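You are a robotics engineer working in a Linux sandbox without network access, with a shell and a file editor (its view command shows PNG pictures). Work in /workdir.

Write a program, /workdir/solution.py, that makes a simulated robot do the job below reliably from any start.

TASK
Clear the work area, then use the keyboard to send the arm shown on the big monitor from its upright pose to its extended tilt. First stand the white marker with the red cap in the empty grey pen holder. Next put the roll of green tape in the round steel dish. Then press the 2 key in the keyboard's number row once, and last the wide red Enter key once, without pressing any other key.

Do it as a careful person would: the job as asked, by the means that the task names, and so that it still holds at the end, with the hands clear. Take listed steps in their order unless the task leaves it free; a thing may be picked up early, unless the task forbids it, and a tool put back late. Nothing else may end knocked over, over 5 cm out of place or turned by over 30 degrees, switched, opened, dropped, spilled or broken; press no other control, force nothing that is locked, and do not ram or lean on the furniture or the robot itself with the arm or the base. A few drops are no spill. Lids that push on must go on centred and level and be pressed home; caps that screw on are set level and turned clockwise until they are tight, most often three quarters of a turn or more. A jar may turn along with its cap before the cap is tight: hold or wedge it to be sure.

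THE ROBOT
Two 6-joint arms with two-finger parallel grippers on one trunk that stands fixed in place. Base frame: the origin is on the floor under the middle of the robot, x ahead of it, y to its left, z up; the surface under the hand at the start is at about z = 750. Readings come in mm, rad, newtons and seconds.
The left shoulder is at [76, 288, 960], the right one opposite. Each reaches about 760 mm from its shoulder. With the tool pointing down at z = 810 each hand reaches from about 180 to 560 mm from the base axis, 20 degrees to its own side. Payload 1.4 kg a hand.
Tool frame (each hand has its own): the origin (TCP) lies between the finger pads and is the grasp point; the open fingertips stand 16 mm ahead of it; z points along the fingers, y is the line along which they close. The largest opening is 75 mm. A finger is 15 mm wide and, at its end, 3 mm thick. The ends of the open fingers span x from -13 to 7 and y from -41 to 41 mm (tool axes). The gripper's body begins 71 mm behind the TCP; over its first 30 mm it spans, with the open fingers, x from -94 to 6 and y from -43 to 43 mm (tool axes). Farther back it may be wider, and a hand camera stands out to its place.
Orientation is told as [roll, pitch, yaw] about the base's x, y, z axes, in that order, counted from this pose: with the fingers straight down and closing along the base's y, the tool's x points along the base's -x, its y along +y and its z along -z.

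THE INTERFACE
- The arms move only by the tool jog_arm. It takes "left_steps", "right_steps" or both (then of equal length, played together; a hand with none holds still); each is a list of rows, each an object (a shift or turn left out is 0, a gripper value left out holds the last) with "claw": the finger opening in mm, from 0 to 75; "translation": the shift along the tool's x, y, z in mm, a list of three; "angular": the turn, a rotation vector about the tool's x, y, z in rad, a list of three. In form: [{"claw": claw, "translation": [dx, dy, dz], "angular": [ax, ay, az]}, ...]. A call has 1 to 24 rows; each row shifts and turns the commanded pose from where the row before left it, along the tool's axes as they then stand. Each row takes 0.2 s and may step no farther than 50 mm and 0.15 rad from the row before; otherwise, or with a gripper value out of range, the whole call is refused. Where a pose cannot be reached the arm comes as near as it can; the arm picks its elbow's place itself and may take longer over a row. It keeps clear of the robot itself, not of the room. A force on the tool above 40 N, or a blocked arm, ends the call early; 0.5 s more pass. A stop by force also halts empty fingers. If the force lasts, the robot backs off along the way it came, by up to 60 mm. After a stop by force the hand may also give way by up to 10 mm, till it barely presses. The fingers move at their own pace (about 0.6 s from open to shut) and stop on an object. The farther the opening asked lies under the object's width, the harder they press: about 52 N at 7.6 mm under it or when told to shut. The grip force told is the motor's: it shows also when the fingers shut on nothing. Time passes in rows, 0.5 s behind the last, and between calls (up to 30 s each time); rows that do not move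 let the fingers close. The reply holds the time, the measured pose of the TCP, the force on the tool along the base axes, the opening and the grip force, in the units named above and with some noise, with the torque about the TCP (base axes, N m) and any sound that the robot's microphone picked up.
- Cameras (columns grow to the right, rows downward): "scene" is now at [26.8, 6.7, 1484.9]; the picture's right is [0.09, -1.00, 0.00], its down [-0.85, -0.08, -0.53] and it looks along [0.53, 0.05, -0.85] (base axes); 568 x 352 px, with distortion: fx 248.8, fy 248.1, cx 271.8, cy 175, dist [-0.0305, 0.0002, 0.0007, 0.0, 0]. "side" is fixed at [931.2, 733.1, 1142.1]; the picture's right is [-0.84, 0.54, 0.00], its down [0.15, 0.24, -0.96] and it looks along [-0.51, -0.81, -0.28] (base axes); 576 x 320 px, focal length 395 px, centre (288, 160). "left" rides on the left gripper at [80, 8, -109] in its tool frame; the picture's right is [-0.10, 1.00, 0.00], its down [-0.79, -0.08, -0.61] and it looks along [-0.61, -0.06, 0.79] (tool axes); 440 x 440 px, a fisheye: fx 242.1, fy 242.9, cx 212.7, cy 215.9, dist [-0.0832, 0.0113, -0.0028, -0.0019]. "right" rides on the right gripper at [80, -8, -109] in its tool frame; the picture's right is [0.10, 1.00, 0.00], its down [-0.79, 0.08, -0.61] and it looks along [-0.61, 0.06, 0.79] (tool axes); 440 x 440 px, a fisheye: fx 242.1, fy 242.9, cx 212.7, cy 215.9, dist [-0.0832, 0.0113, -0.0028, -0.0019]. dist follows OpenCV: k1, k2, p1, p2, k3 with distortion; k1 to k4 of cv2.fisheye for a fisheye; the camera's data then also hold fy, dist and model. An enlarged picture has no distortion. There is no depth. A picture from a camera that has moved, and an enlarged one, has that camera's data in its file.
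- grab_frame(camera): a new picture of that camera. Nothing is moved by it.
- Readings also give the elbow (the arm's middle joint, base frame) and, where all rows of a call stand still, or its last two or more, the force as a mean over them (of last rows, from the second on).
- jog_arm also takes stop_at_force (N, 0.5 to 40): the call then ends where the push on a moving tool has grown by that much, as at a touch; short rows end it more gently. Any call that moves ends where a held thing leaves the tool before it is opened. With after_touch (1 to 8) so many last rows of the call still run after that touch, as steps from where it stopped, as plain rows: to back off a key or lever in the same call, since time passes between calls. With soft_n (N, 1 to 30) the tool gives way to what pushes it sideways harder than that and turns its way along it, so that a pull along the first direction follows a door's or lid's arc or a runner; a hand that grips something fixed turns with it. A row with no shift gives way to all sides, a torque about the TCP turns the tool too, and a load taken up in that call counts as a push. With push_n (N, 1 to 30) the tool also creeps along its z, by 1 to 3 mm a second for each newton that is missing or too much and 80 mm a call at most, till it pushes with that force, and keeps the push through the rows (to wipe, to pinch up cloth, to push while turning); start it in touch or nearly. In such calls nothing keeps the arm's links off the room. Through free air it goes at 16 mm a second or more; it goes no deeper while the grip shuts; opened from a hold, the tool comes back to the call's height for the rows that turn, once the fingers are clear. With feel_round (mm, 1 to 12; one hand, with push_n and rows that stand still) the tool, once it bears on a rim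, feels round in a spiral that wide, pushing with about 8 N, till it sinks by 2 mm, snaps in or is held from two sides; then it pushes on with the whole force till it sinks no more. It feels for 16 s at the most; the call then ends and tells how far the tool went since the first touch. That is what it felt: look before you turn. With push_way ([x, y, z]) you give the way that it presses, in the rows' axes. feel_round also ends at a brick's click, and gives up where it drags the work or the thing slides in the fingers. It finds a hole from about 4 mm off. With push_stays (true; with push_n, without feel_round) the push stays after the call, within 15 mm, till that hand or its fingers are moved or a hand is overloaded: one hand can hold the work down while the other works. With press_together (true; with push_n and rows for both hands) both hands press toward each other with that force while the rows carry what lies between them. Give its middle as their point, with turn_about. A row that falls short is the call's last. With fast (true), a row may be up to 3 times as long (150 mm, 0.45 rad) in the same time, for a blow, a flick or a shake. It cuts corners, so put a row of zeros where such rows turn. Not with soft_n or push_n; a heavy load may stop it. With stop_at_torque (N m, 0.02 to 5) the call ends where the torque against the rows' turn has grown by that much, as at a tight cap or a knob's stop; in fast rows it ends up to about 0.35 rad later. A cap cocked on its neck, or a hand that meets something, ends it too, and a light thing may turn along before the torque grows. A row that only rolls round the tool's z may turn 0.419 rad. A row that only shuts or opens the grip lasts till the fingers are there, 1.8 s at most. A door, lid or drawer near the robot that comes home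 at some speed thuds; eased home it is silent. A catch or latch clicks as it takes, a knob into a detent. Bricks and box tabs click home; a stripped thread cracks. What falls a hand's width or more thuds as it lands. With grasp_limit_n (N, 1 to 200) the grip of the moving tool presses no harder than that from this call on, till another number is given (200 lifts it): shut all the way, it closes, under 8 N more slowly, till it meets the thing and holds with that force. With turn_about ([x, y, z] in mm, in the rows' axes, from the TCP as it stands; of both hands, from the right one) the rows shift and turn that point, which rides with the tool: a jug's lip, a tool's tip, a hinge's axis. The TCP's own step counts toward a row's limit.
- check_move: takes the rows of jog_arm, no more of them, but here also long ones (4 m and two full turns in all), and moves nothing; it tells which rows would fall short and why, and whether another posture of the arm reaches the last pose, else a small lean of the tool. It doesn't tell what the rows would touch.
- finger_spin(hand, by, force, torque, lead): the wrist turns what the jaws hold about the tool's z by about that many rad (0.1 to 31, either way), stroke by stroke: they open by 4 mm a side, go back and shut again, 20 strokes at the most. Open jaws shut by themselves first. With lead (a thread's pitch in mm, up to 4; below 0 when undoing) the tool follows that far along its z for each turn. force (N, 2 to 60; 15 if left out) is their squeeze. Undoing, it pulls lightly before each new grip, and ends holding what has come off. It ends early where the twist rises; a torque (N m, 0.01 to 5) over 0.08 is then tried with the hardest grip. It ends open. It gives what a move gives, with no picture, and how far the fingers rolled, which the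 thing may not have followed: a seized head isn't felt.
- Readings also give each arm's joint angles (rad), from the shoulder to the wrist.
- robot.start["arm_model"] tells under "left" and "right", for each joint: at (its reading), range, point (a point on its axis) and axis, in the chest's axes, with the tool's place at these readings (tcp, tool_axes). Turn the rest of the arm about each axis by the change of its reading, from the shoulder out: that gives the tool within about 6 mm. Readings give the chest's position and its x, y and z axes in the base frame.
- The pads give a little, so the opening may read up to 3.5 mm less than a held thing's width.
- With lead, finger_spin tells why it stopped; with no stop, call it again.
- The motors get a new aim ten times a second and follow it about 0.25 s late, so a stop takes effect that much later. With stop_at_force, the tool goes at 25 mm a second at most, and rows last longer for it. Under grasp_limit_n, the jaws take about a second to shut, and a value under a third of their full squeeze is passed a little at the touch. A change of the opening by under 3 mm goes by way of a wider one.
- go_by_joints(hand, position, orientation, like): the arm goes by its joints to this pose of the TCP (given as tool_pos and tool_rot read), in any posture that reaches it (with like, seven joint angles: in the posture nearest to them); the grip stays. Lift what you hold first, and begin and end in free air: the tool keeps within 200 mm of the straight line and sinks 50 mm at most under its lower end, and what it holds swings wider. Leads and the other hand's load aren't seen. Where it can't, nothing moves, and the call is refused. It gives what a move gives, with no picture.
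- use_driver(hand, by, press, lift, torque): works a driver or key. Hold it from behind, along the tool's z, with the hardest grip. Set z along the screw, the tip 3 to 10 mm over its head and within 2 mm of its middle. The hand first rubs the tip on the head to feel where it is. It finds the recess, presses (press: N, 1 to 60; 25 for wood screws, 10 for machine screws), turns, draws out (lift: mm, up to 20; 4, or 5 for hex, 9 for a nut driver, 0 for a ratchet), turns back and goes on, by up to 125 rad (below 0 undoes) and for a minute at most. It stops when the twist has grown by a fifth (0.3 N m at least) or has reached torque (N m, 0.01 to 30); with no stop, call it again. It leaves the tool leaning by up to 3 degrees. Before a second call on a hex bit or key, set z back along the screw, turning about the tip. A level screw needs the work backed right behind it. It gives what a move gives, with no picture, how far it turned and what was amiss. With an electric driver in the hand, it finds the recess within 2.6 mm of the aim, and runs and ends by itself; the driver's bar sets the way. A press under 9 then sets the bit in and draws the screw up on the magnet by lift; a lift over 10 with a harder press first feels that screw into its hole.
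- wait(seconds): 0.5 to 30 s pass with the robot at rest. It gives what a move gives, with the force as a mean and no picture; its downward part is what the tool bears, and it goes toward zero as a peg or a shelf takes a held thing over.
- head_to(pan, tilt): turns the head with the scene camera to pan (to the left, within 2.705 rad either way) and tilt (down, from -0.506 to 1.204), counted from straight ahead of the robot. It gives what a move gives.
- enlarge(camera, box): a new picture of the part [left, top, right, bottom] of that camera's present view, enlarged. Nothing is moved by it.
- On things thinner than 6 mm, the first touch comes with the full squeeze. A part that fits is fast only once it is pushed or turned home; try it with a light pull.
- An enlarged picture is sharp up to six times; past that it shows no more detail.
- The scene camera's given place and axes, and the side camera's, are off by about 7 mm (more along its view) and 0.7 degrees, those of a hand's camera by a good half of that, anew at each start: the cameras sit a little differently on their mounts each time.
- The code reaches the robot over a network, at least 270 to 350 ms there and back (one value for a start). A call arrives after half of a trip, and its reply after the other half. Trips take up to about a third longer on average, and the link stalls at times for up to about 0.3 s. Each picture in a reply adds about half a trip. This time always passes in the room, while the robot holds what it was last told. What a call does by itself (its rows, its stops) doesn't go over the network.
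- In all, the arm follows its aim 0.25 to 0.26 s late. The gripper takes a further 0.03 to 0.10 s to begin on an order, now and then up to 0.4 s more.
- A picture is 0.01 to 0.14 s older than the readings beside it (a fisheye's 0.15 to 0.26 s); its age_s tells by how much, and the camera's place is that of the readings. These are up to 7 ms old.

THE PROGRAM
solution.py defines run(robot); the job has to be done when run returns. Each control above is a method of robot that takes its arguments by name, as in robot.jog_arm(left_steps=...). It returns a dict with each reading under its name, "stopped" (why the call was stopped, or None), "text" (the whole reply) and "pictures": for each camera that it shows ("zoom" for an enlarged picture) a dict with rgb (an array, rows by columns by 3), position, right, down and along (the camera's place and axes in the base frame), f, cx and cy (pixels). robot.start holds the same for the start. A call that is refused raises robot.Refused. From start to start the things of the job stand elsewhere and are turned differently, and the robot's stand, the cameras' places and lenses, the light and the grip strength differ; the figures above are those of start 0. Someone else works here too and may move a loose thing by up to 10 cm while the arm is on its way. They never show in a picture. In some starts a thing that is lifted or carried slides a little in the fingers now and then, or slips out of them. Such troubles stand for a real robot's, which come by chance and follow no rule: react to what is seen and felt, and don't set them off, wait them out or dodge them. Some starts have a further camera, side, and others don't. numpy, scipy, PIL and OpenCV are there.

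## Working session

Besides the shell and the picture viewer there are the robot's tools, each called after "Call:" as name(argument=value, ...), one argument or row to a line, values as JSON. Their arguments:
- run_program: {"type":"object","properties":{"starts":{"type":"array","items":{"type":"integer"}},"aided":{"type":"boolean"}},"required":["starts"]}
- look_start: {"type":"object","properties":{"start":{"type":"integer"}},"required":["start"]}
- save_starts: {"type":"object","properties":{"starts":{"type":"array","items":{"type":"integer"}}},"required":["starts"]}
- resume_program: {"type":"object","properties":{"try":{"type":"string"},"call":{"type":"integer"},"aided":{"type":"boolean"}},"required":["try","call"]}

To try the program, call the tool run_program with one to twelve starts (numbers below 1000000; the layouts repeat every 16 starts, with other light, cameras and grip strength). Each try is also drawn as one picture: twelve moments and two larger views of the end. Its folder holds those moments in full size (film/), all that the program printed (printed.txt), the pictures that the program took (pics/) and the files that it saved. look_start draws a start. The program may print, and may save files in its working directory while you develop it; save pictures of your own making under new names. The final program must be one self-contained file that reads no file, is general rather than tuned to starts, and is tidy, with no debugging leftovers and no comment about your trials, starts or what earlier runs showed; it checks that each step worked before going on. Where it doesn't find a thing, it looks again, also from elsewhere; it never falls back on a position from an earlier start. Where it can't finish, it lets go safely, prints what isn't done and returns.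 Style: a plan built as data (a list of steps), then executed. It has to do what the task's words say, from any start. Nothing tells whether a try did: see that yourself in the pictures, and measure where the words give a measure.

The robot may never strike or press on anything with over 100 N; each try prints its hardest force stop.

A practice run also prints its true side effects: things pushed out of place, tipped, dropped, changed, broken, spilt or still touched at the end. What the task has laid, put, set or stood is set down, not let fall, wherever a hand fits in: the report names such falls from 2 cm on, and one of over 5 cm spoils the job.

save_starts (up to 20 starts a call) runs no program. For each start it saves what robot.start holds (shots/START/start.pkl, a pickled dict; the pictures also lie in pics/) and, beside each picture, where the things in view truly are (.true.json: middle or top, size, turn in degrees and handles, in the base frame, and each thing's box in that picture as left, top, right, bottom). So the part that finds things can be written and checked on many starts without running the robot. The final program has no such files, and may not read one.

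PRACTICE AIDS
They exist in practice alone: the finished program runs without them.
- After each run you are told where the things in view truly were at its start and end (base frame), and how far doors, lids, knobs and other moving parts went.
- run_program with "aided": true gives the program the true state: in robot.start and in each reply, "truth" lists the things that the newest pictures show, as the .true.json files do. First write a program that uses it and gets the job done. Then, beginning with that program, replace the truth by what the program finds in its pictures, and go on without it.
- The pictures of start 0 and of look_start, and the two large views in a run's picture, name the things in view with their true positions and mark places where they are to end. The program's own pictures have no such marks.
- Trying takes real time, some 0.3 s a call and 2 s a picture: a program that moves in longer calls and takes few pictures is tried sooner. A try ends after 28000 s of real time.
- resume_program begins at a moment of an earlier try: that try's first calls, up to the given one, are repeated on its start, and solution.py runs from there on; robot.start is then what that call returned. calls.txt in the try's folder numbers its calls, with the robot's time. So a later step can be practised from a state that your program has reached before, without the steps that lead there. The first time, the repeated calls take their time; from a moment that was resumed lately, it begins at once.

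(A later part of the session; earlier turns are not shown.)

View /workdir/pics/m_scene.png

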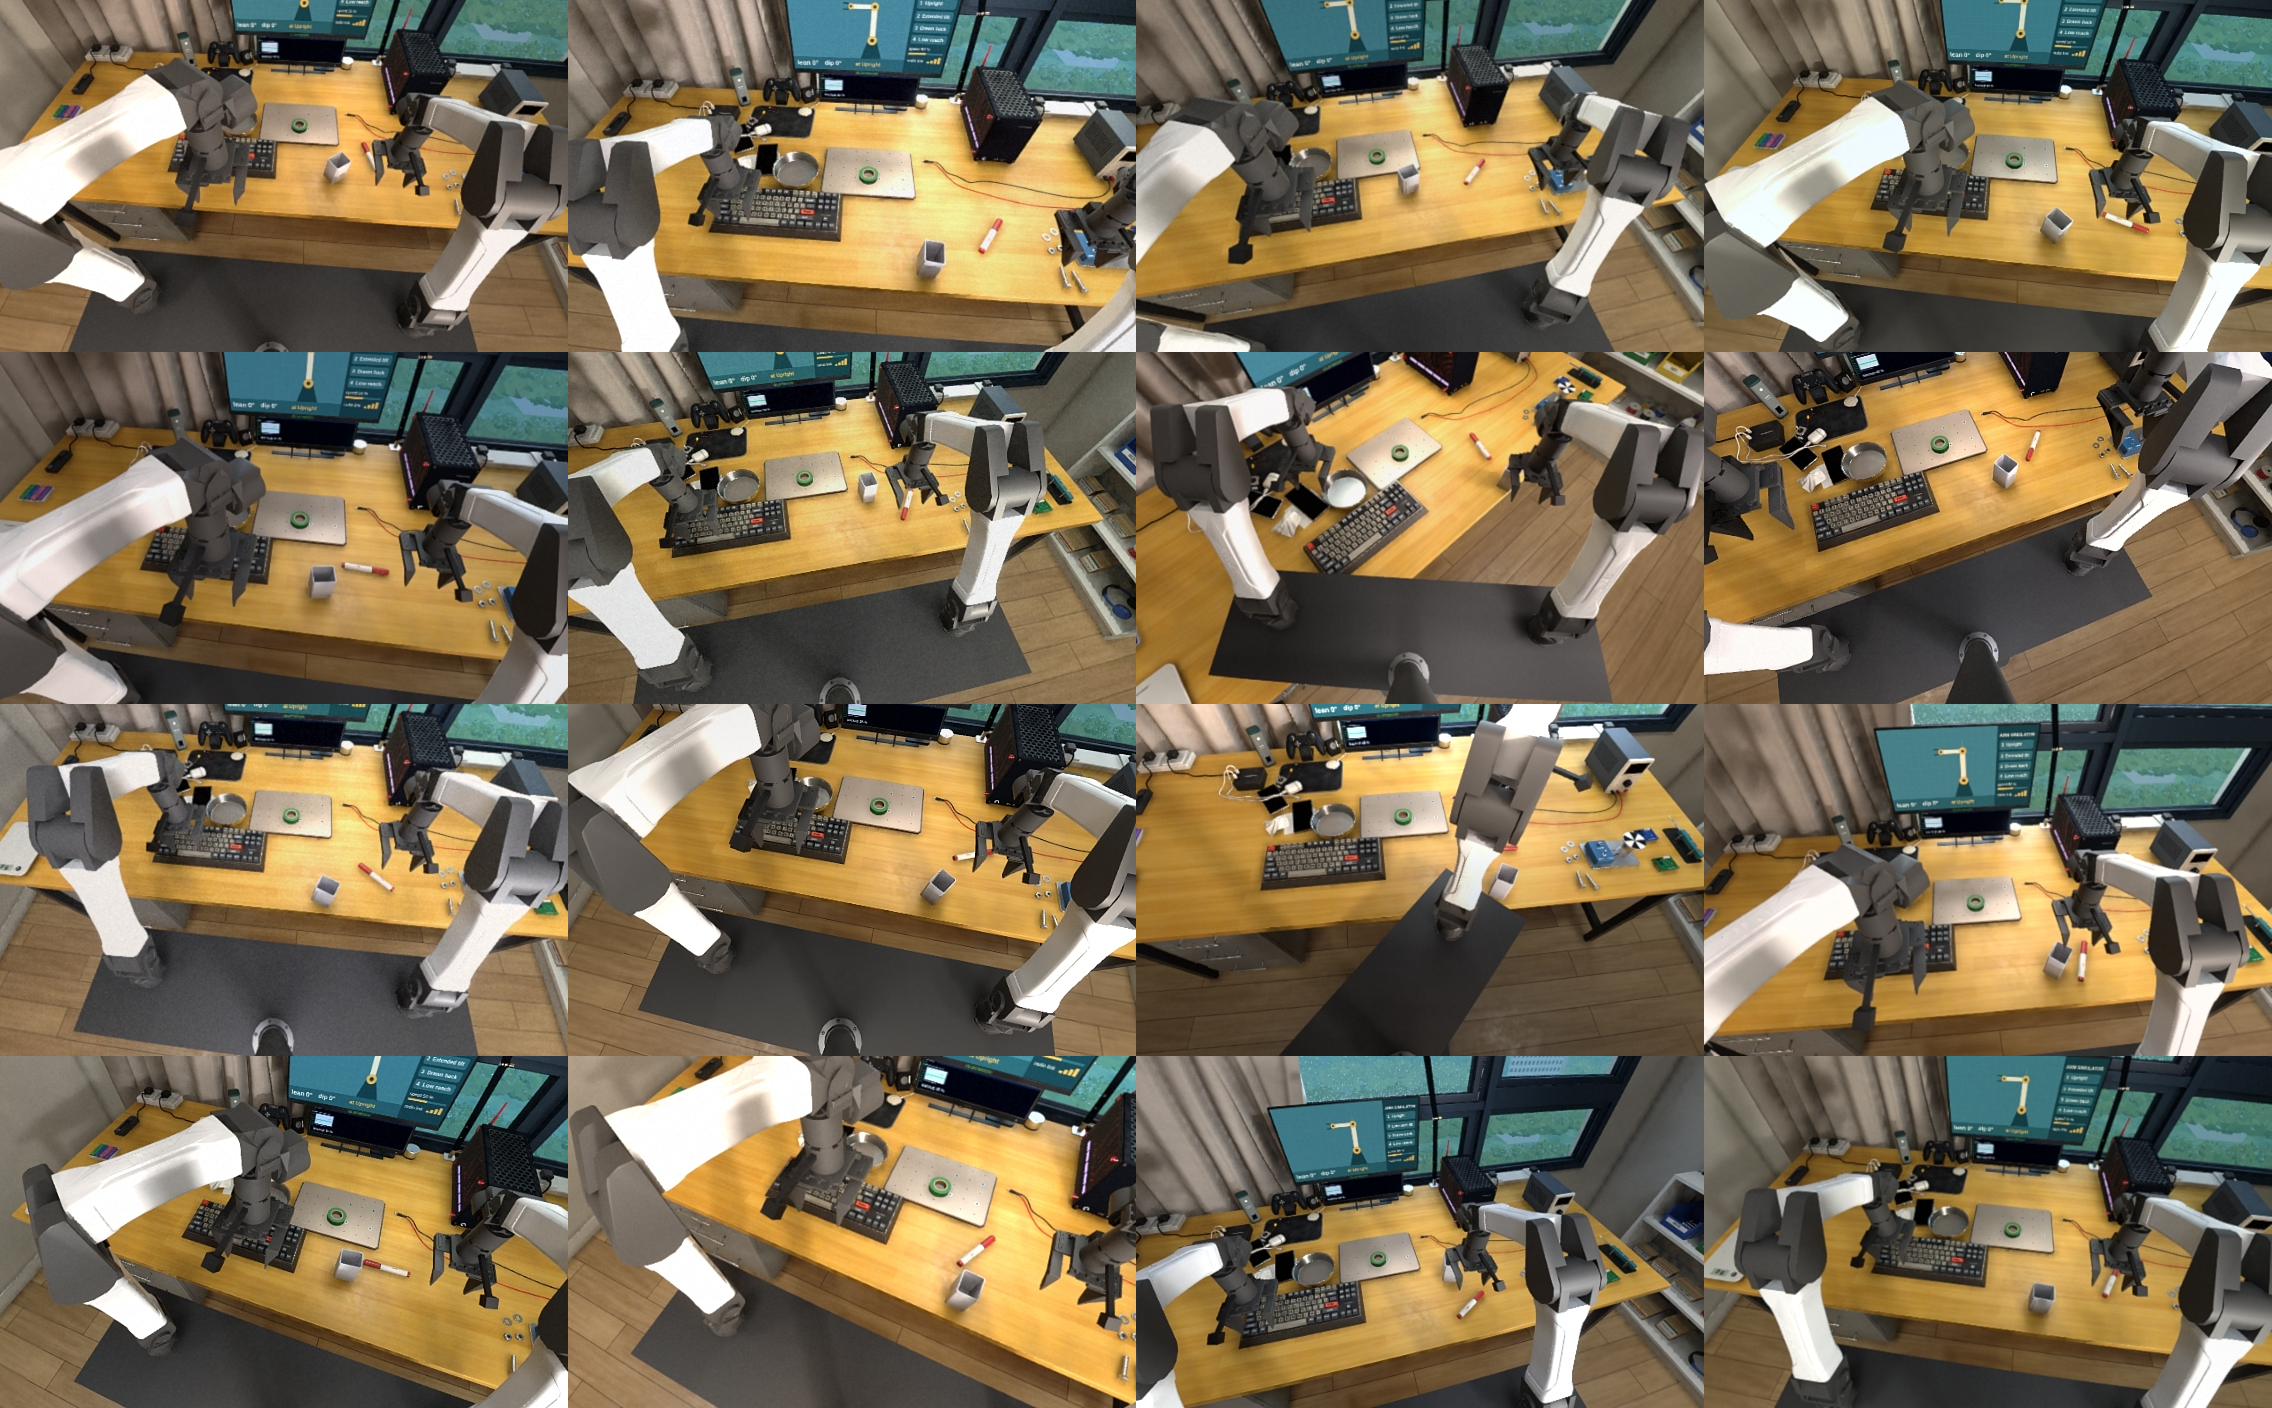

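View /workdir/pics/m_side.png

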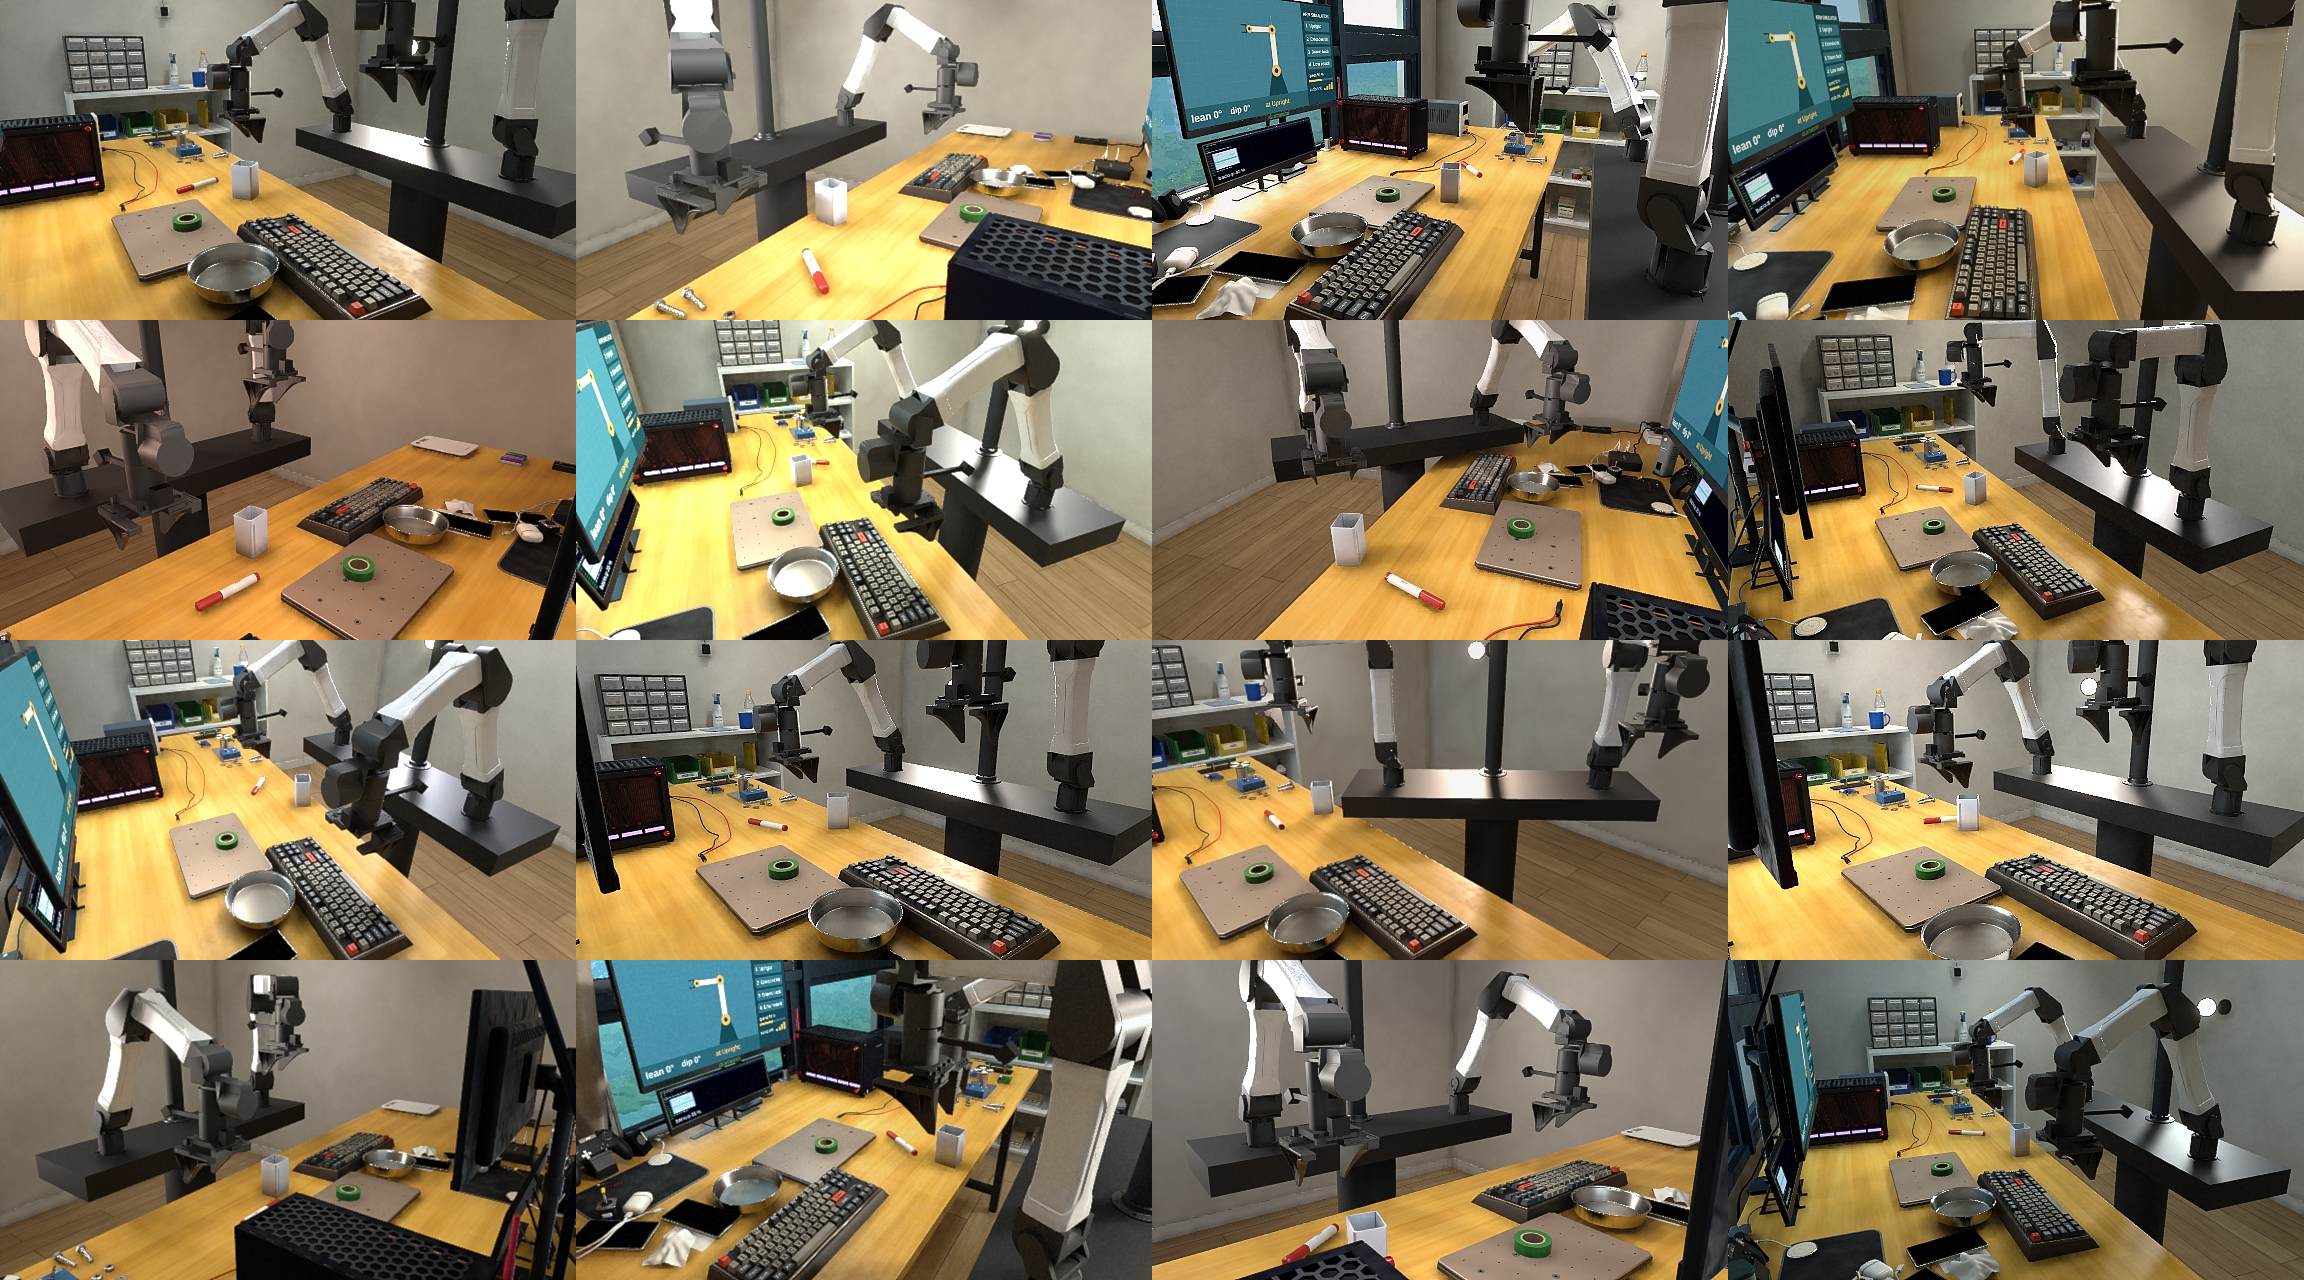

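View /workdir/pics/m_right.png

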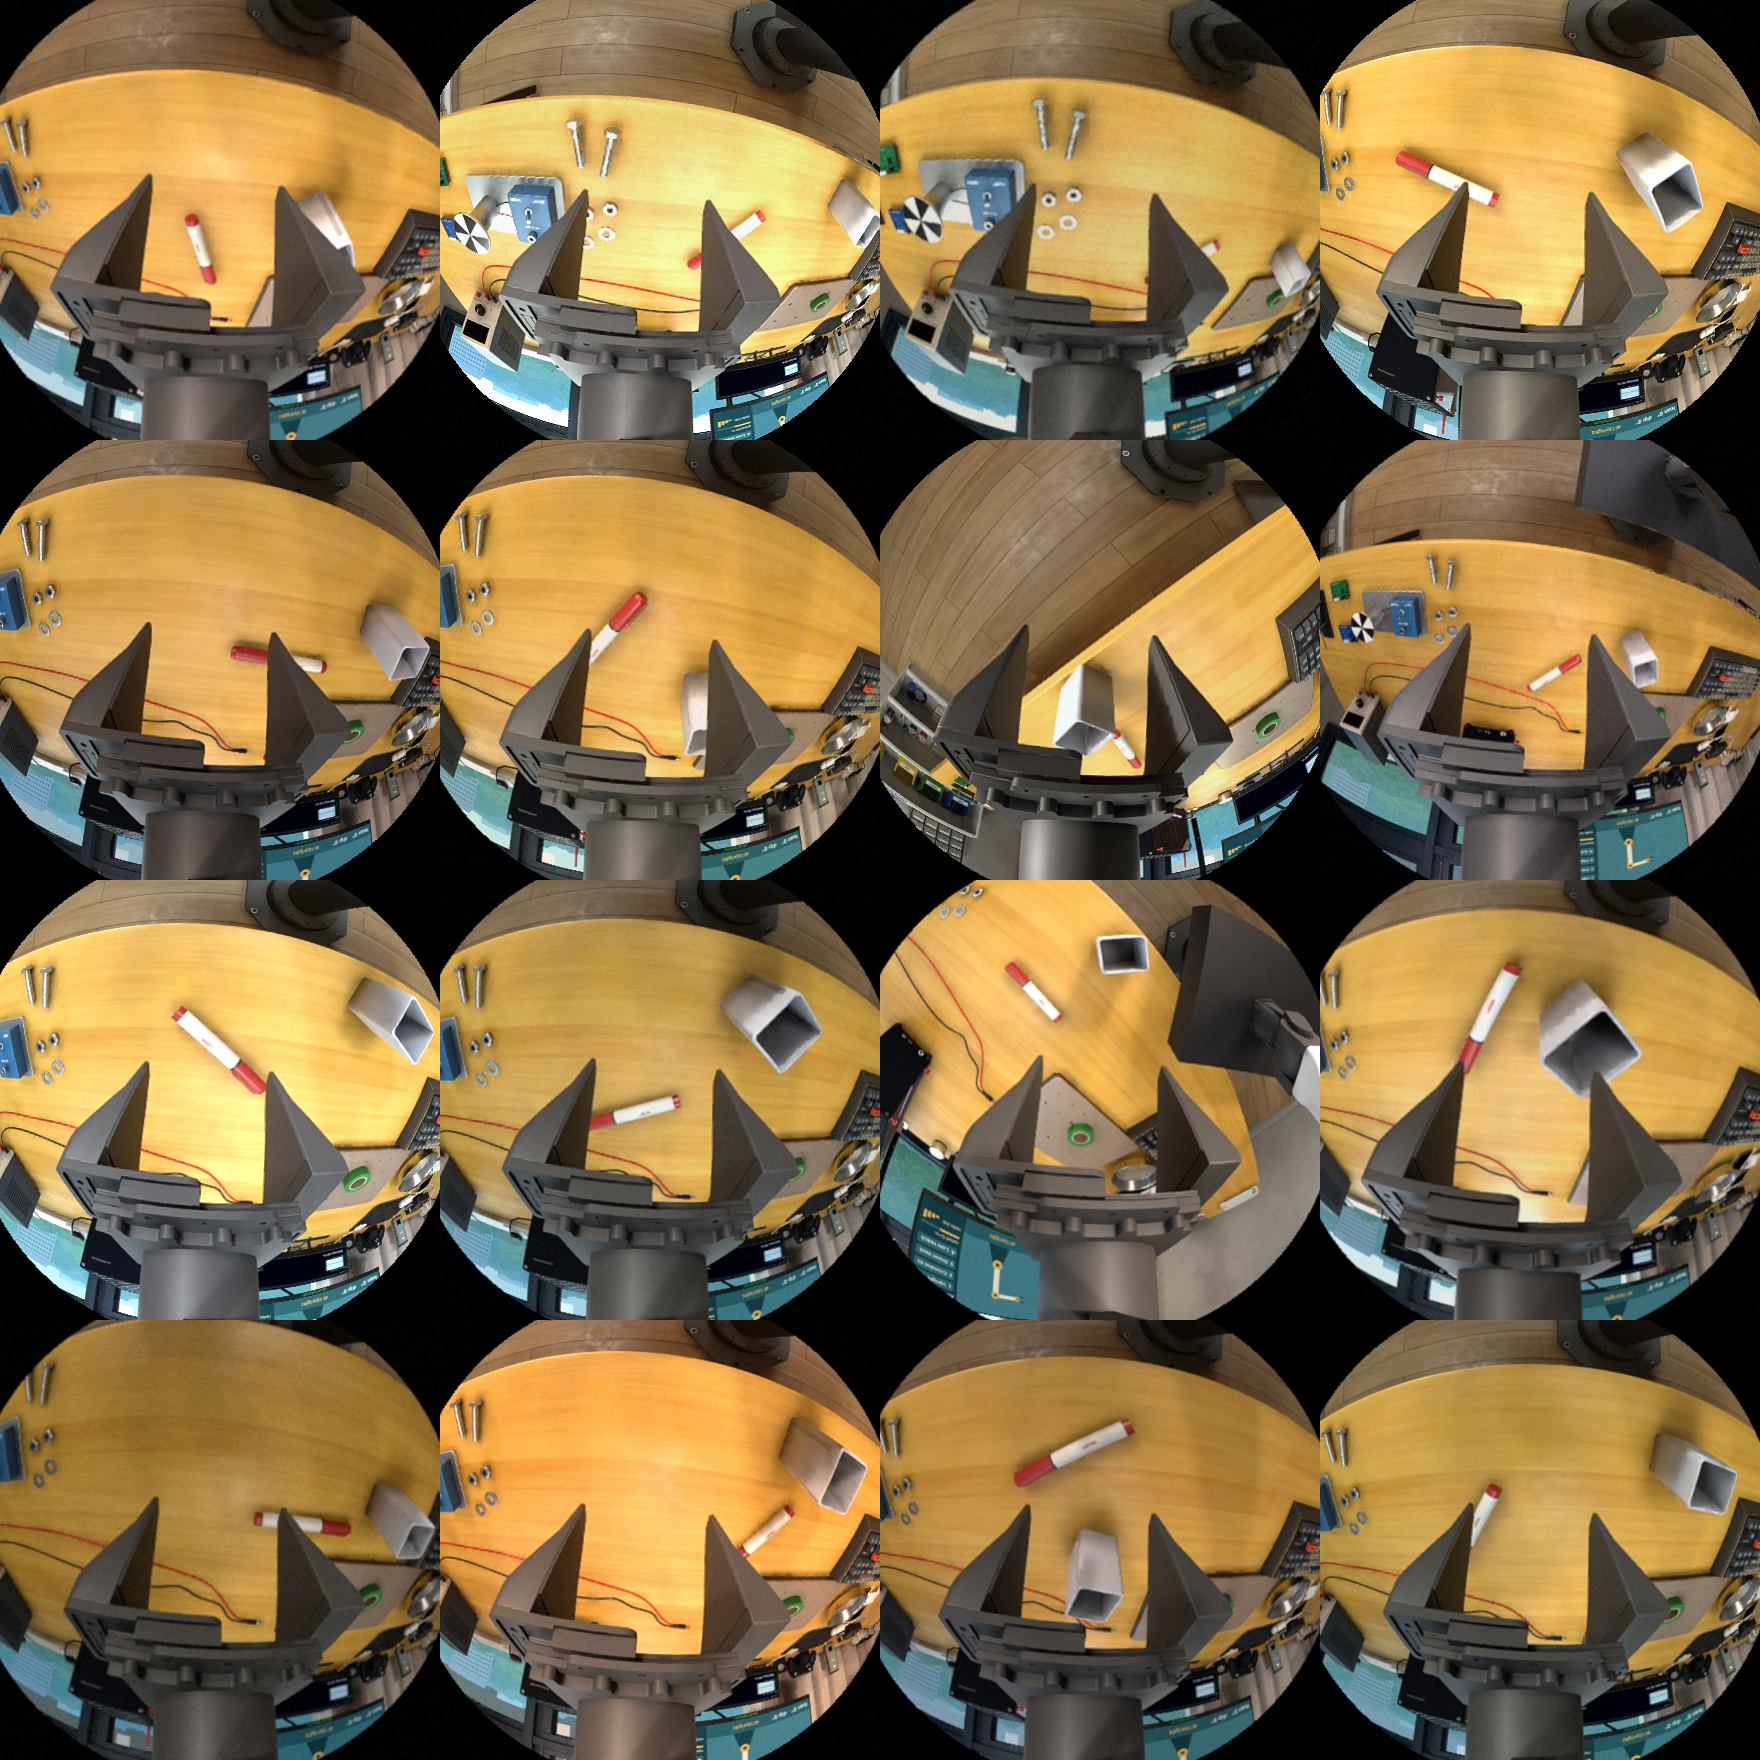

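View /workdir/pics/m_left.png

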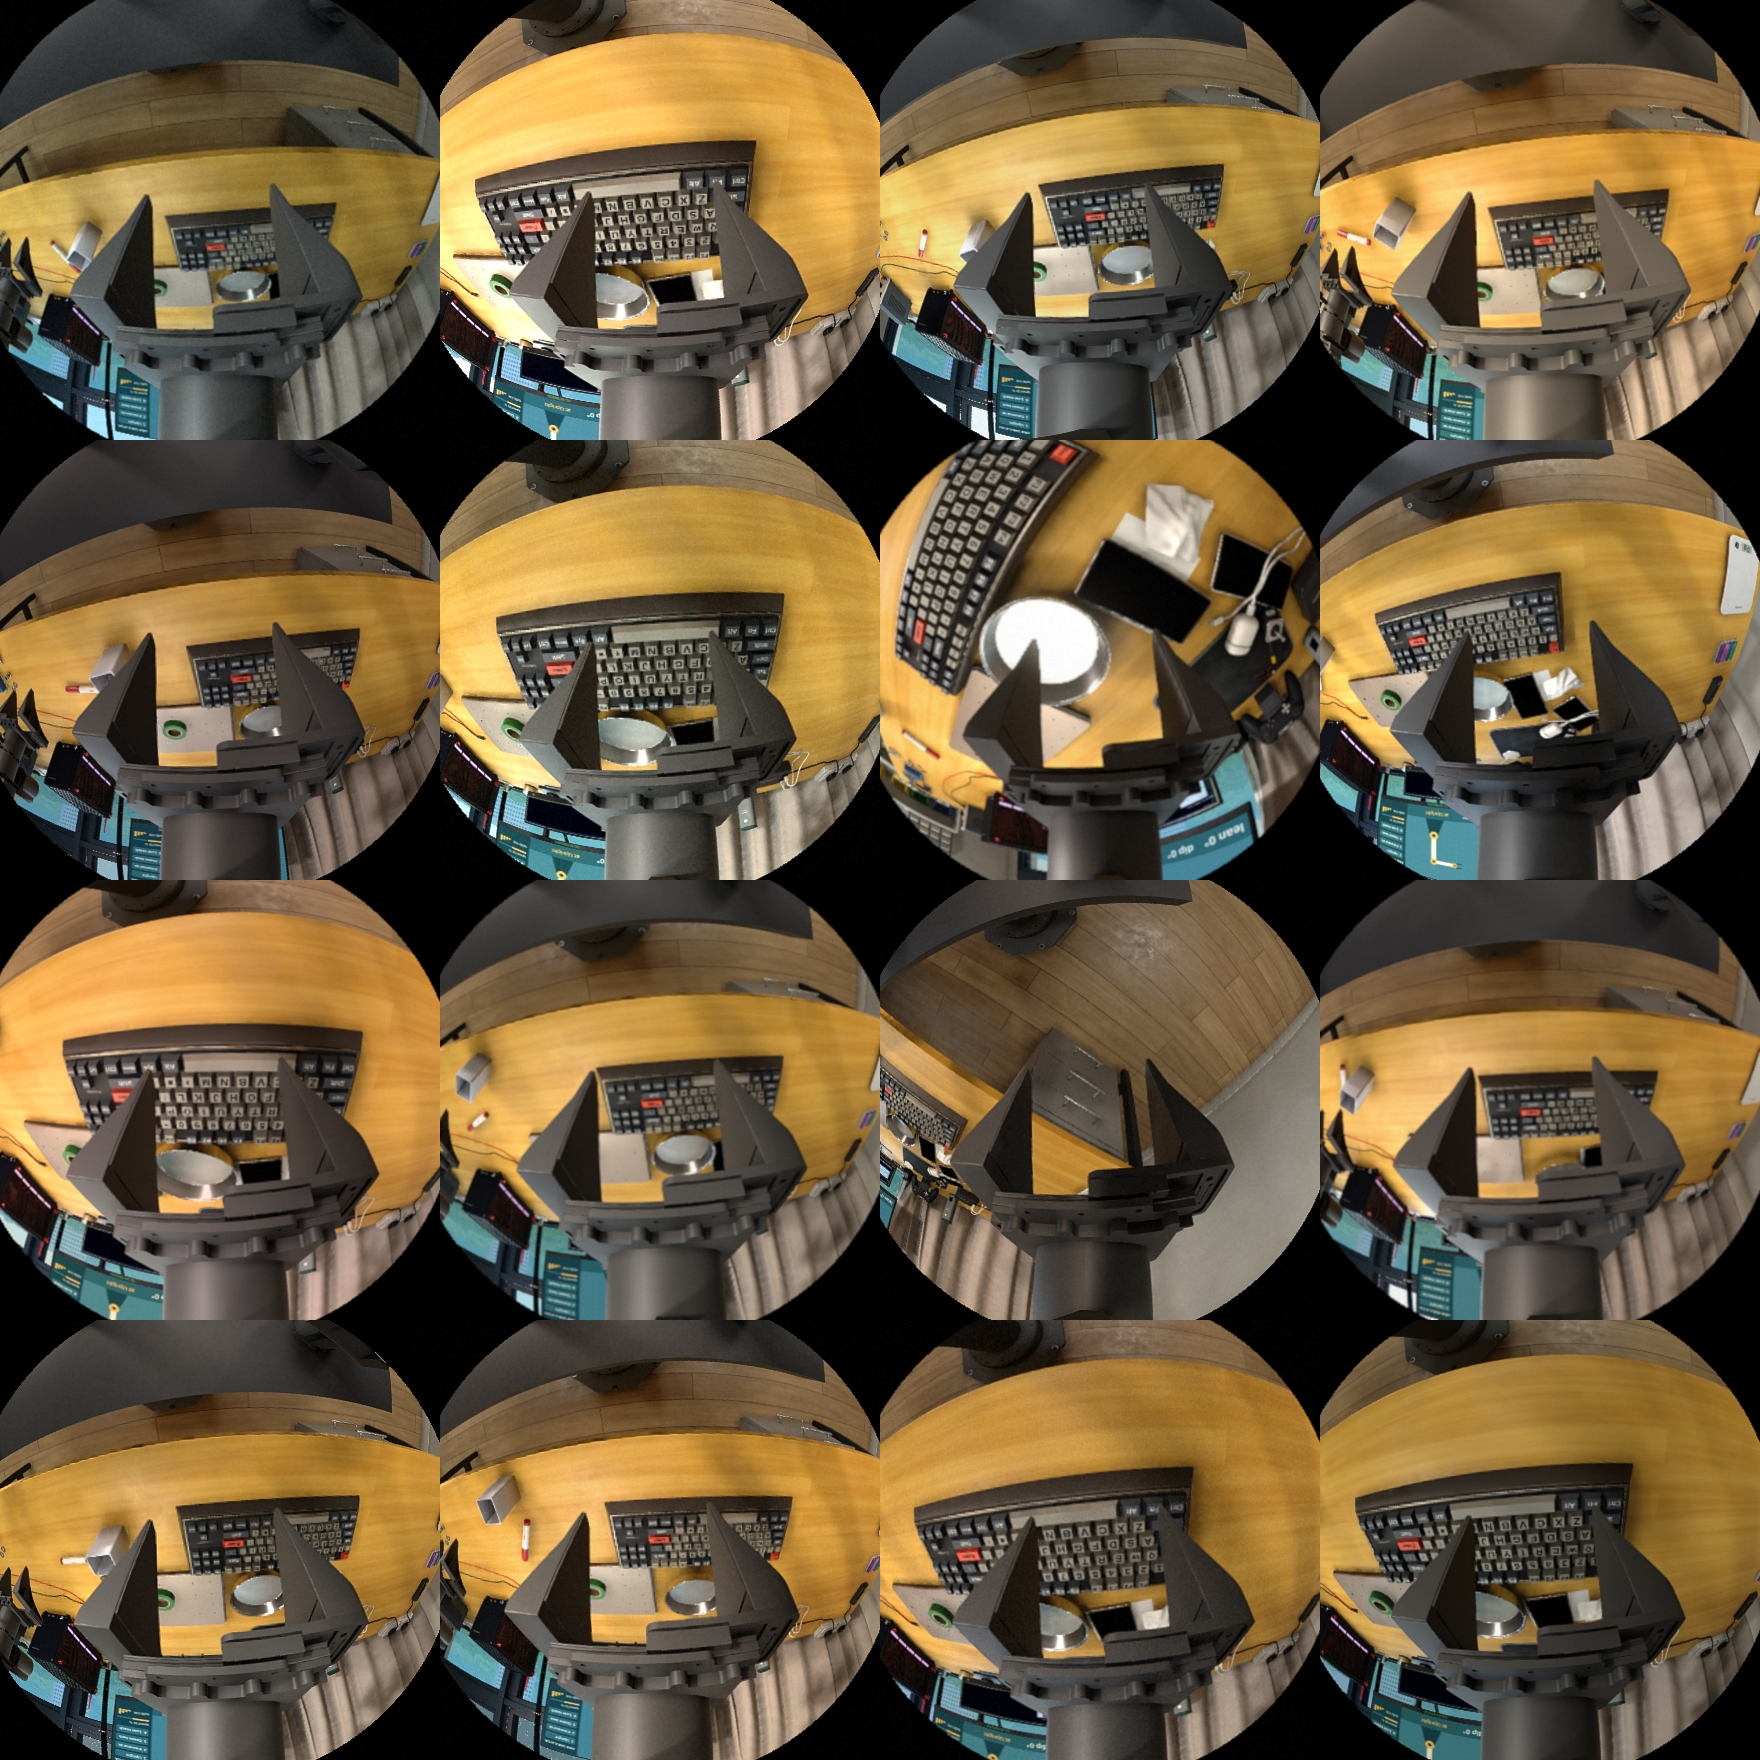

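```bash
cd /workdir; cat > kin0.py <<'E'
import pickle,numpy as np
from scipy.spatial.transform import Rotation as Rot
np.set_printoptions(precision=3,suppress=True,linewidth=160)
def fk(m,q,chest,allpts=False):
    R=np.eye(3);t=np.zeros(3);P=[];A=[]
    for i in range(7):
        a=np.array(m['axis'][i]);p=np.array(m['point'][i])
        P.append(R@p+t+chest);A.append(R@a)
        if not a.any(): continue
        Ri=Rot.from_rotvec(a/np.linalg.norm(a)*(q[i]-m['at'][i])).as_matrix()
        t=R@(p-Ri@p)+t;R=R@Ri
    o=R@np.array(m['tcp'])+t+chest, R@np.array(m['tool_axes']).T
    return (o,P,A) if allpts else o
if __name__=='__main__':
  for s in [0,1,10]:
    d=pickle.load(open(f'shots/{s}/start.pkl','rb'))
    for h in ['left','right']:
        m=d['arm_model'][h]
        (p,R),P,A=fk(m,[0,0,0,np.pi/2,0,np.pi/2,0],np.array([0,0,960.]),True)
        print(s,h,p,R.round(3).tolist());print(np.array(P).round(1).tolist());print(np.array(A).round(3).tolist())
  m0=pickle.load(open(f'shots/0/start.pkl','rb'))['arm_model']
  for s in range(20):
    d=pickle.load(open(f'shots/{s}/start.pkl','rb'))
    print(s,[ (fk(m0[h],d[h+'_joint angles'],np.array([0,0,960.]))[0]-d[h+'_tool_pos']).round(1).tolist() for h in m0],d['left_tool_rot'],d['right_tool_rot'],d['right_joint angles'])
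    print('    ',[(c,p['f'],p['cx'],p['cy'],p['rgb'].shape[:2]) for c,p in d['pictures'].items()][:3])
E
python3 kin0.py
```

```text
0 left [ 565.243  300.066 1239.931] [[0.0, -0.0, 1.0], [-0.0, 1.0, 0.0], [-1.0, -0.0, 0.0]]
[[60.0, 300.0, 919.1], [79.9, 300.0, 960.0], [79.9, 300.0, 960.0], [80.0, 300.0, 1224.0], [325.0, 300.0, 1284.0], [399.0, 300.0, 1323.4], [434.3, 300.0, 1284.0]]
[[0.0, 0.0, -1.0], [-0.0, 1.0, 0.0], [0.0, 0.0, 0.0], [-0.0, 1.0, 0.0], [-0.0, 1.0, -0.0], [-0.0, -0.0, 1.0], [-1.0, -0.0, -0.0]]
0 right [ 565.274 -299.974 1239.965] [[0.0, 0.0, 1.0], [-0.0, 1.0, -0.0], [-1.0, -0.0, 0.0]]
[[60.0, -300.0, 919.1], [80.0, -300.0, 960.0], [80.0, -300.0, 960.0], [79.9, -300.0, 1224.0], [325.0, -300.0, 1284.0], [399.0, -300.0, 1323.5], [434.3, -300.0, 1284.1]]
[[0.0, 0.0, 1.0], [0.0, 1.0, 0.0], [0.0, 0.0, 0.0], [0.0, 1.0, -0.0], [0.0, 1.0, 0.0], [0.0, -0.0, -1.0], [1.0, -0.0, 0.0]]
1 left [ 565.252  299.981 1240.004] [[0.0, -0.0, 1.0], [-0.0, 1.0, 0.0], [-1.0, -0.0, 0.0]]
[[60.0, 300.0, 919.1], [80.0, 300.0, 960.0], [80.0, 300.0, 960.0], [80.1, 300.0, 1224.0], [325.0, 300.0, 1284.0], [399.0, 300.0, 1323.4], [434.3, 300.0, 1284.0]]
[[0.0, 0.0, -1.0], [-0.0, 1.0, 0.0], [0.0, 0.0, 0.0], [-0.0, 1.0, -0.0], [-0.0, 1.0, -0.0], [0.0, 0.0, 1.0], [-1.0, -0.0, -0.0]]
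1 right [ 565.313 -299.966 1239.892] [[-0.0, -0.0, 1.0], [-0.0, 1.0, 0.0], [-1.0, -0.0, -0.0]]
[[60.0, -300.0, 919.1], [80.0, -300.0, 960.0], [80.0, -300.0, 960.0], [80.0, -300.0, 1224.0], [325.0, -299.9, 1284.0], [398.9, -300.0, 1323.5], [434.3, -300.0, 1283.9]]
[[0.0, 0.0, 1.0], [0.0, 1.0, 0.0], [0.0, 0.0, 0.0], [0.0, 1.0, 0.0], [0.0, 1.0, 0.0], [-0.0, -0.0, -1.0], [1.0, 0.0, -0.0]]
10 left [ 565.251  300.038 1239.971] [[-0.0, -0.0, 1.0], [0.0, 1.0, 0.0], [-1.0, 0.0, -0.0]]
[[60.0, 300.0, 919.1], [80.0, 300.0, 960.0], [80.0, 300.0, 960.0], [80.0, 300.0, 1224.0], [324.9, 300.0, 1284.0], [398.9, 300.0, 1323.5], [434.2, 300.0, 1284.0]]
[[0.0, 0.0, -1.0], [-0.0, 1.0, 0.0], [0.0, 0.0, 0.0], [-0.0, 1.0, 0.0], [-0.0, 1.0, 0.0], [0.0, 0.0, 1.0], [-1.0, -0.0, 0.0]]
10 right [ 565.297 -300.006 1239.947] [[-0.0, -0.0, 1.0], [0.0, 1.0, 0.0], [-1.0, -0.0, -0.0]]
[[60.0, -300.0, 919.1], [80.0, -300.0, 960.0], [80.0, -300.0, 960.0], [79.9, -300.0, 1224.0], [325.0, -300.0, 1284.0], [399.0, -299.9, 1323.4], [434.3, -300.0, 1283.9]]
[[0.0, 0.0, 1.0], [-0.0, 1.0, 0.0], [0.0, 0.0, 0.0], [-0.0, 1.0, -0.0], [-0.0, 1.0, 0.0], [-0.0, -0.0, -1.0], [1.0, 0.0, -0.0]]
0 [[0.1, 0.1, -0.1], [0.4, 0.4, 0.1]] [-0.009, 0.0, -0.004] [-0.005, 0.0, 0.0] [-0.003, 0.468, 0.0, 1.628, 1.044, 1.576, -0.005]
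     [('scene', 248.8, 271.8, 175.0, (352, 568)), ('right', 242.1, 212.7, 215.9, (440, 440)), ('left', 242.1, 212.7, 215.9, (440, 440))]
1 [[-0.2, 0.2, -0.2], [0.1, -0.2, 0.4]] [-0.005, -0.002, -0.011] [-0.016, -0.002, -0.004] [-0.634, 0.494, 0.0, 1.578, 1.059, 1.583, -0.632]
     [('scene', 289.0, 271.8, 175.0, (352, 568)), ('right', 242.1, 212.7, 215.9, (440, 440)), ('left', 242.1, 212.7, 215.9, (440, 440))]
2 [[-0.4, -0.3, -0.4], [-0.0, 0.2, -0.3]] [0.004, -0.007, -0.002] [-0.016, -0.003, 0.0] [-0.536, 0.51, 0.0, 1.555, 1.066, 1.581, -0.536]
     [('scene', 251.8, 271.8, 175.0, (352, 568)), ('right', 242.1, 212.7, 215.9, (440, 440)), ('left', 242.1, 212.7, 215.9, (440, 440))]
3 [[-0.0, 0.1, 0.0], [0.0, -0.3, -0.3]] [-0.021, -0.01, -0.002] [-0.007, -0.002, 0.003] [0.0, 0.468, 0.0, 1.632, 1.04, 1.578, -0.003]
     [('scene', 261.0, 271.8, 175.0, (352, 568)), ('right', 242.1, 212.7, 215.9, (440, 440)), ('left', 242.1, 212.7, 215.9, (440, 440))]
4 [[0.4, -0.4, 0.1], [0.2, -0.2, -0.1]] [-0.012, 0.0, -0.002] [-0.007, 0.002, 0.009] [0.003, 0.468, 0.0, 1.628, 1.047, 1.578, -0.005]
     [('scene', 288.3, 271.8, 175.0, (352, 568)), ('right', 242.1, 212.7, 215.9, (440, 440)), ('left', 242.1, 212.7, 215.9, (440, 440))]
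5 [[-0.0, 0.5, 0.3], [-0.4, 0.1, -0.4]] [0.007, -0.005, -0.002] [0.005, -0.007, -0.002] [-0.003, 0.468, 0.0, 1.627, 1.042, 1.566, -0.003]
     [('scene', 249.1, 271.8, 175.0, (352, 568)), ('right', 242.1, 212.7, 215.9, (440, 440)), ('left', 242.1, 212.7, 215.9, (440, 440))]
6 [[0.4, -0.3, 0.0], [-0.3, -0.1, -0.3]] [0.007, -0.004, -0.002] [-0.007, -0.005, 0.0] [-0.005, 0.468, 0.0, 1.628, 1.042, 1.578, -0.003]
     [('scene', 253.3, 271.8, 175.0, (352, 568)), ('right', 242.1, 212.7, 215.9, (440, 440)), ('left', 242.1, 212.7, 215.9, (440, 440))]
7 [[-0.1, -0.1, -0.4], [0.0, 0.1, -0.2]] [0.009, -0.002, -0.011] [-0.01, -0.007, -0.002] [-0.646, 0.093, 0.0, 1.515, 1.522, 1.574, -0.644]
     [('scene', 250.7, 271.8, 175.0, (352, 568)), ('right', 242.1, 212.7, 215.9, (440, 440)), ('left', 242.1, 212.7, 215.9, (440, 440))]
8 [[-0.1, -0.5, -0.1], [0.0, 0.3, -0.2]] [-0.01, -0.005, -0.007] [-0.005, -0.009, 0.0] [-0.003, 0.468, 0.0, 1.627, 1.038, 1.576, -0.003]
     [('scene', 248.2, 271.8, 175.0, (352, 568)), ('right', 242.1, 212.7, 215.9, (440, 440)), ('left', 242.1, 212.7, 215.9, (440, 440))]
9 [[0.1, -0.1, 0.1], [-0.1, 0.4, -0.3]] [-0.012, -0.007, 0.0] [-0.007, -0.005, 0.0] [-0.003, 0.468, 0.0, 1.628, 1.042, 1.578, -0.005]
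     [('scene', 262.5, 271.8, 175.0, (352, 568)), ('right', 242.1, 212.7, 215.9, (440, 440)), ('left', 242.1, 212.7, 215.9, (440, 440))]
10 [[0.1, -0.0, 0.2], [-0.1, 0.3, -0.2]] [-0.007, -0.005, -0.01] [-0.003, 0.01, -0.003] [-1.307, -0.003, 0.0, 1.618, 1.527, 1.583, -1.304]
     [('scene', 273.6, 271.8, 175.0, (352, 568)), ('right', 242.1, 212.7, 215.9, (440, 440)), ('left', 242.1, 212.7, 215.9, (440, 440))]
11 [[0.3, 0.1, -0.3], [-0.1, 0.0, 0.0]] [-0.012, -0.002, -0.004] [-0.005, 0.0, 0.004] [0.0, 0.468, 0.0, 1.628, 1.045, 1.576, -0.003]
     [('scene', 273.2, 271.8, 175.0, (352, 568)), ('right', 242.1, 212.7, 215.9, (440, 440)), ('left', 242.1, 212.7, 215.9, (440, 440))]
12 [[0.0, -0.2, 0.1], [-0.0, 0.0, -0.2]] [-0.01, -0.019, -0.003] [0.007, -0.002, 0.009] [0.005, 0.468, 0.0, 1.628, 1.044, 1.564, -0.003]
     [('scene', 267.6, 271.8, 175.0, (352, 568)), ('right', 242.1, 212.7, 215.9, (440, 440)), ('left', 242.1, 212.7, 215.9, (440, 440))]
13 [[-0.3, 0.6, 0.1], [-0.2, 0.2, 0.1]] [-0.007, 0.002, 0.0] [0.007, 0.01, 0.002] [-0.003, 0.469, 0.0, 1.628, 1.056, 1.564, -0.005]
     [('scene', 306.6, 271.8, 175.0, (352, 568)), ('right', 242.1, 212.7, 215.9, (440, 440)), ('left', 242.1, 212.7, 215.9, (440, 440))]
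14 [[-0.4, -0.2, -0.1], [-0.2, 0.4, -0.3]] [0.007, -0.009, 0.0] [-0.007, 0.002, 0.0] [-0.003, 0.468, 0.0, 1.63, 1.045, 1.578, -0.005]
     [('scene', 243.0, 271.8, 175.0, (352, 568)), ('right', 242.1, 212.7, 215.9, (440, 440)), ('left', 242.1, 212.7, 215.9, (440, 440))]
15 [[-0.0, 0.2, 0.0], [0.2, 0.0, 0.2]] [0.007, -0.002, -0.002] [-0.007, -0.009, 0.002] [-0.005, 0.466, 0.0, 1.627, 1.04, 1.576, -0.005]
     [('scene', 254.7, 271.8, 175.0, (352, 568)), ('right', 242.1, 212.7, 215.9, (440, 440)), ('left', 242.1, 212.7, 215.9, (440, 440))]
16 [[-0.1, 0.1, -0.1], [-0.5, 0.1, -0.7]] [-0.004, -0.003, -0.006] [-0.014, -0.003, -0.005] [-0.604, 0.501, 0.0, 1.573, 1.058, 1.58, -0.599]
     [('scene', 295.0, 271.8, 175.0, (352, 568)), ('right', 242.1, 212.7, 215.9, (440, 440)), ('left', 242.1, 212.7, 215.9, (440, 440))]
17 [[-0.0, 0.4, -0.4], [0.2, -0.1, 0.1]] [-0.009, 0.0, 0.0] [0.0, -0.009, 0.002] [0.661, 0.079, 0.0, 1.527, 1.529, 1.576, 0.66]
     [('scene', 283.0, 271.8, 175.0, (352, 568)), ('right', 242.1, 212.7, 215.9, (440, 440)), ('left', 242.1, 212.7, 215.9, (440, 440))]
18 [[-0.3, 0.3, 0.3], [0.3, 0.2, -0.4]] [0.004, -0.007, -0.002] [-0.016, -0.003, 0.0] [-0.536, 0.51, 0.0, 1.555, 1.066, 1.581, -0.536]
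     [('scene', 239.2, 271.8, 175.0, (352, 568)), ('right', 242.1, 212.7, 215.9, (440, 440)), ('left', 242.1, 212.7, 215.9, (440, 440))]
19 [[0.0, 0.0, -0.2], [0.0, -0.1, -0.1]] [-0.009, -0.009, -0.002] [-0.007, 0.0, 0.007] [0.003, 0.469, 0.0, 1.632, 1.04, 1.578, -0.003]
     [('scene', 247.3, 271.8, 175.0, (352, 568)), ('right', 242.1, 212.7, 215.9, (440, 440)), ('left', 242.1, 212.7, 215.9, (440, 440))]
```

```bash
cd /workdir; cat > solution.py <<'E'
import numpy as np, pickle, os, time
def run(robot):
    log=[]
    def rec(tag,r):
        log.append((tag,r)); print(tag, r.get('clock'), r.get('left_tool_pos'), r.get('left_tool_rot'), r.get('left_contact_force'), r.get('stopped'), list(r.get('pictures',{})))
        return r
    print(os.getcwd())
    r=rec('head',robot.head_to(pan=0.0,tilt=0.85)); print(r['text'])
    r=rec('go',robot.go_by_joints(hand='left',position=[200,520,1000],orientation=[0,0,1.0])); print(r['text'])
    r=rec('go',robot.go_by_joints(hand='right',position=[200,-520,1000],orientation=[0,0,-1.0]))
    r=rec('scene',robot.grab_frame(camera='scene')); print(r['text'])
    r=rec('z_kb',robot.enlarge(camera='scene',box=[100,140,270,250])); print(r['text'], {k:(v if k!='rgb' else v.shape) for k,v in r['pictures']['zoom'].items()})
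    r=rec('z_mk',robot.enlarge(camera='scene',box=[310,200,430,290])); print(r['text'], {k:(v if k!='rgb' else v.shape) for k,v in r['pictures']['zoom'].items()})
    r=rec('z_all',robot.enlarge(camera='scene',box=[0,0,568,352])); print({k:(v if k!='rgb' else v.shape) for k,v in r['pictures']['zoom'].items()})
    r=rec('z_tape',robot.enlarge(camera='scene',box=[170,140,310,210]))
    r=rec('go',robot.go_by_joints(hand='left',position=[500,300,900],orientation=[0,0,0]))
    r=rec('jog',robot.jog_arm(left_steps=[{'claw':0}]*3)); print(r['text'])
    for i in range(3): rec('jog0',robot.jog_arm(left_steps=[{'translation':[0,0,0]}]))
    for i in range(8): rec('jog y+1',robot.jog_arm(left_steps=[{'translation':[0,1,0]}]))
    for i in range(8): rec('jog y-1',robot.jog_arm(left_steps=[{'translation':[0,-1,0]}]))
    for i in range(8): rec('jog z+2',robot.jog_arm(left_steps=[{'translation':[0,0,2]}]))
    for i in range(8): rec('jog z-2',robot.jog_arm(left_steps=[{'translation':[0,0,-2]}]))
    r=rec('left',robot.grab_frame(camera='left'))
    r=rec('z_left',robot.enlarge(camera='left',box=[150,120,290,260])); print({k:(v if k!='rgb' else v.shape) for k,v in r['pictures']['zoom'].items()})
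    r=rec('z_side',robot.enlarge(camera='side',box=[320,30,480,170]))
    r=robot.check_move(left_steps=[{'translation':[-200,0,0]}]); print(r)
    pickle.dump(log,open('log.pkl','wb'))
E
```

```text
(no output)
```

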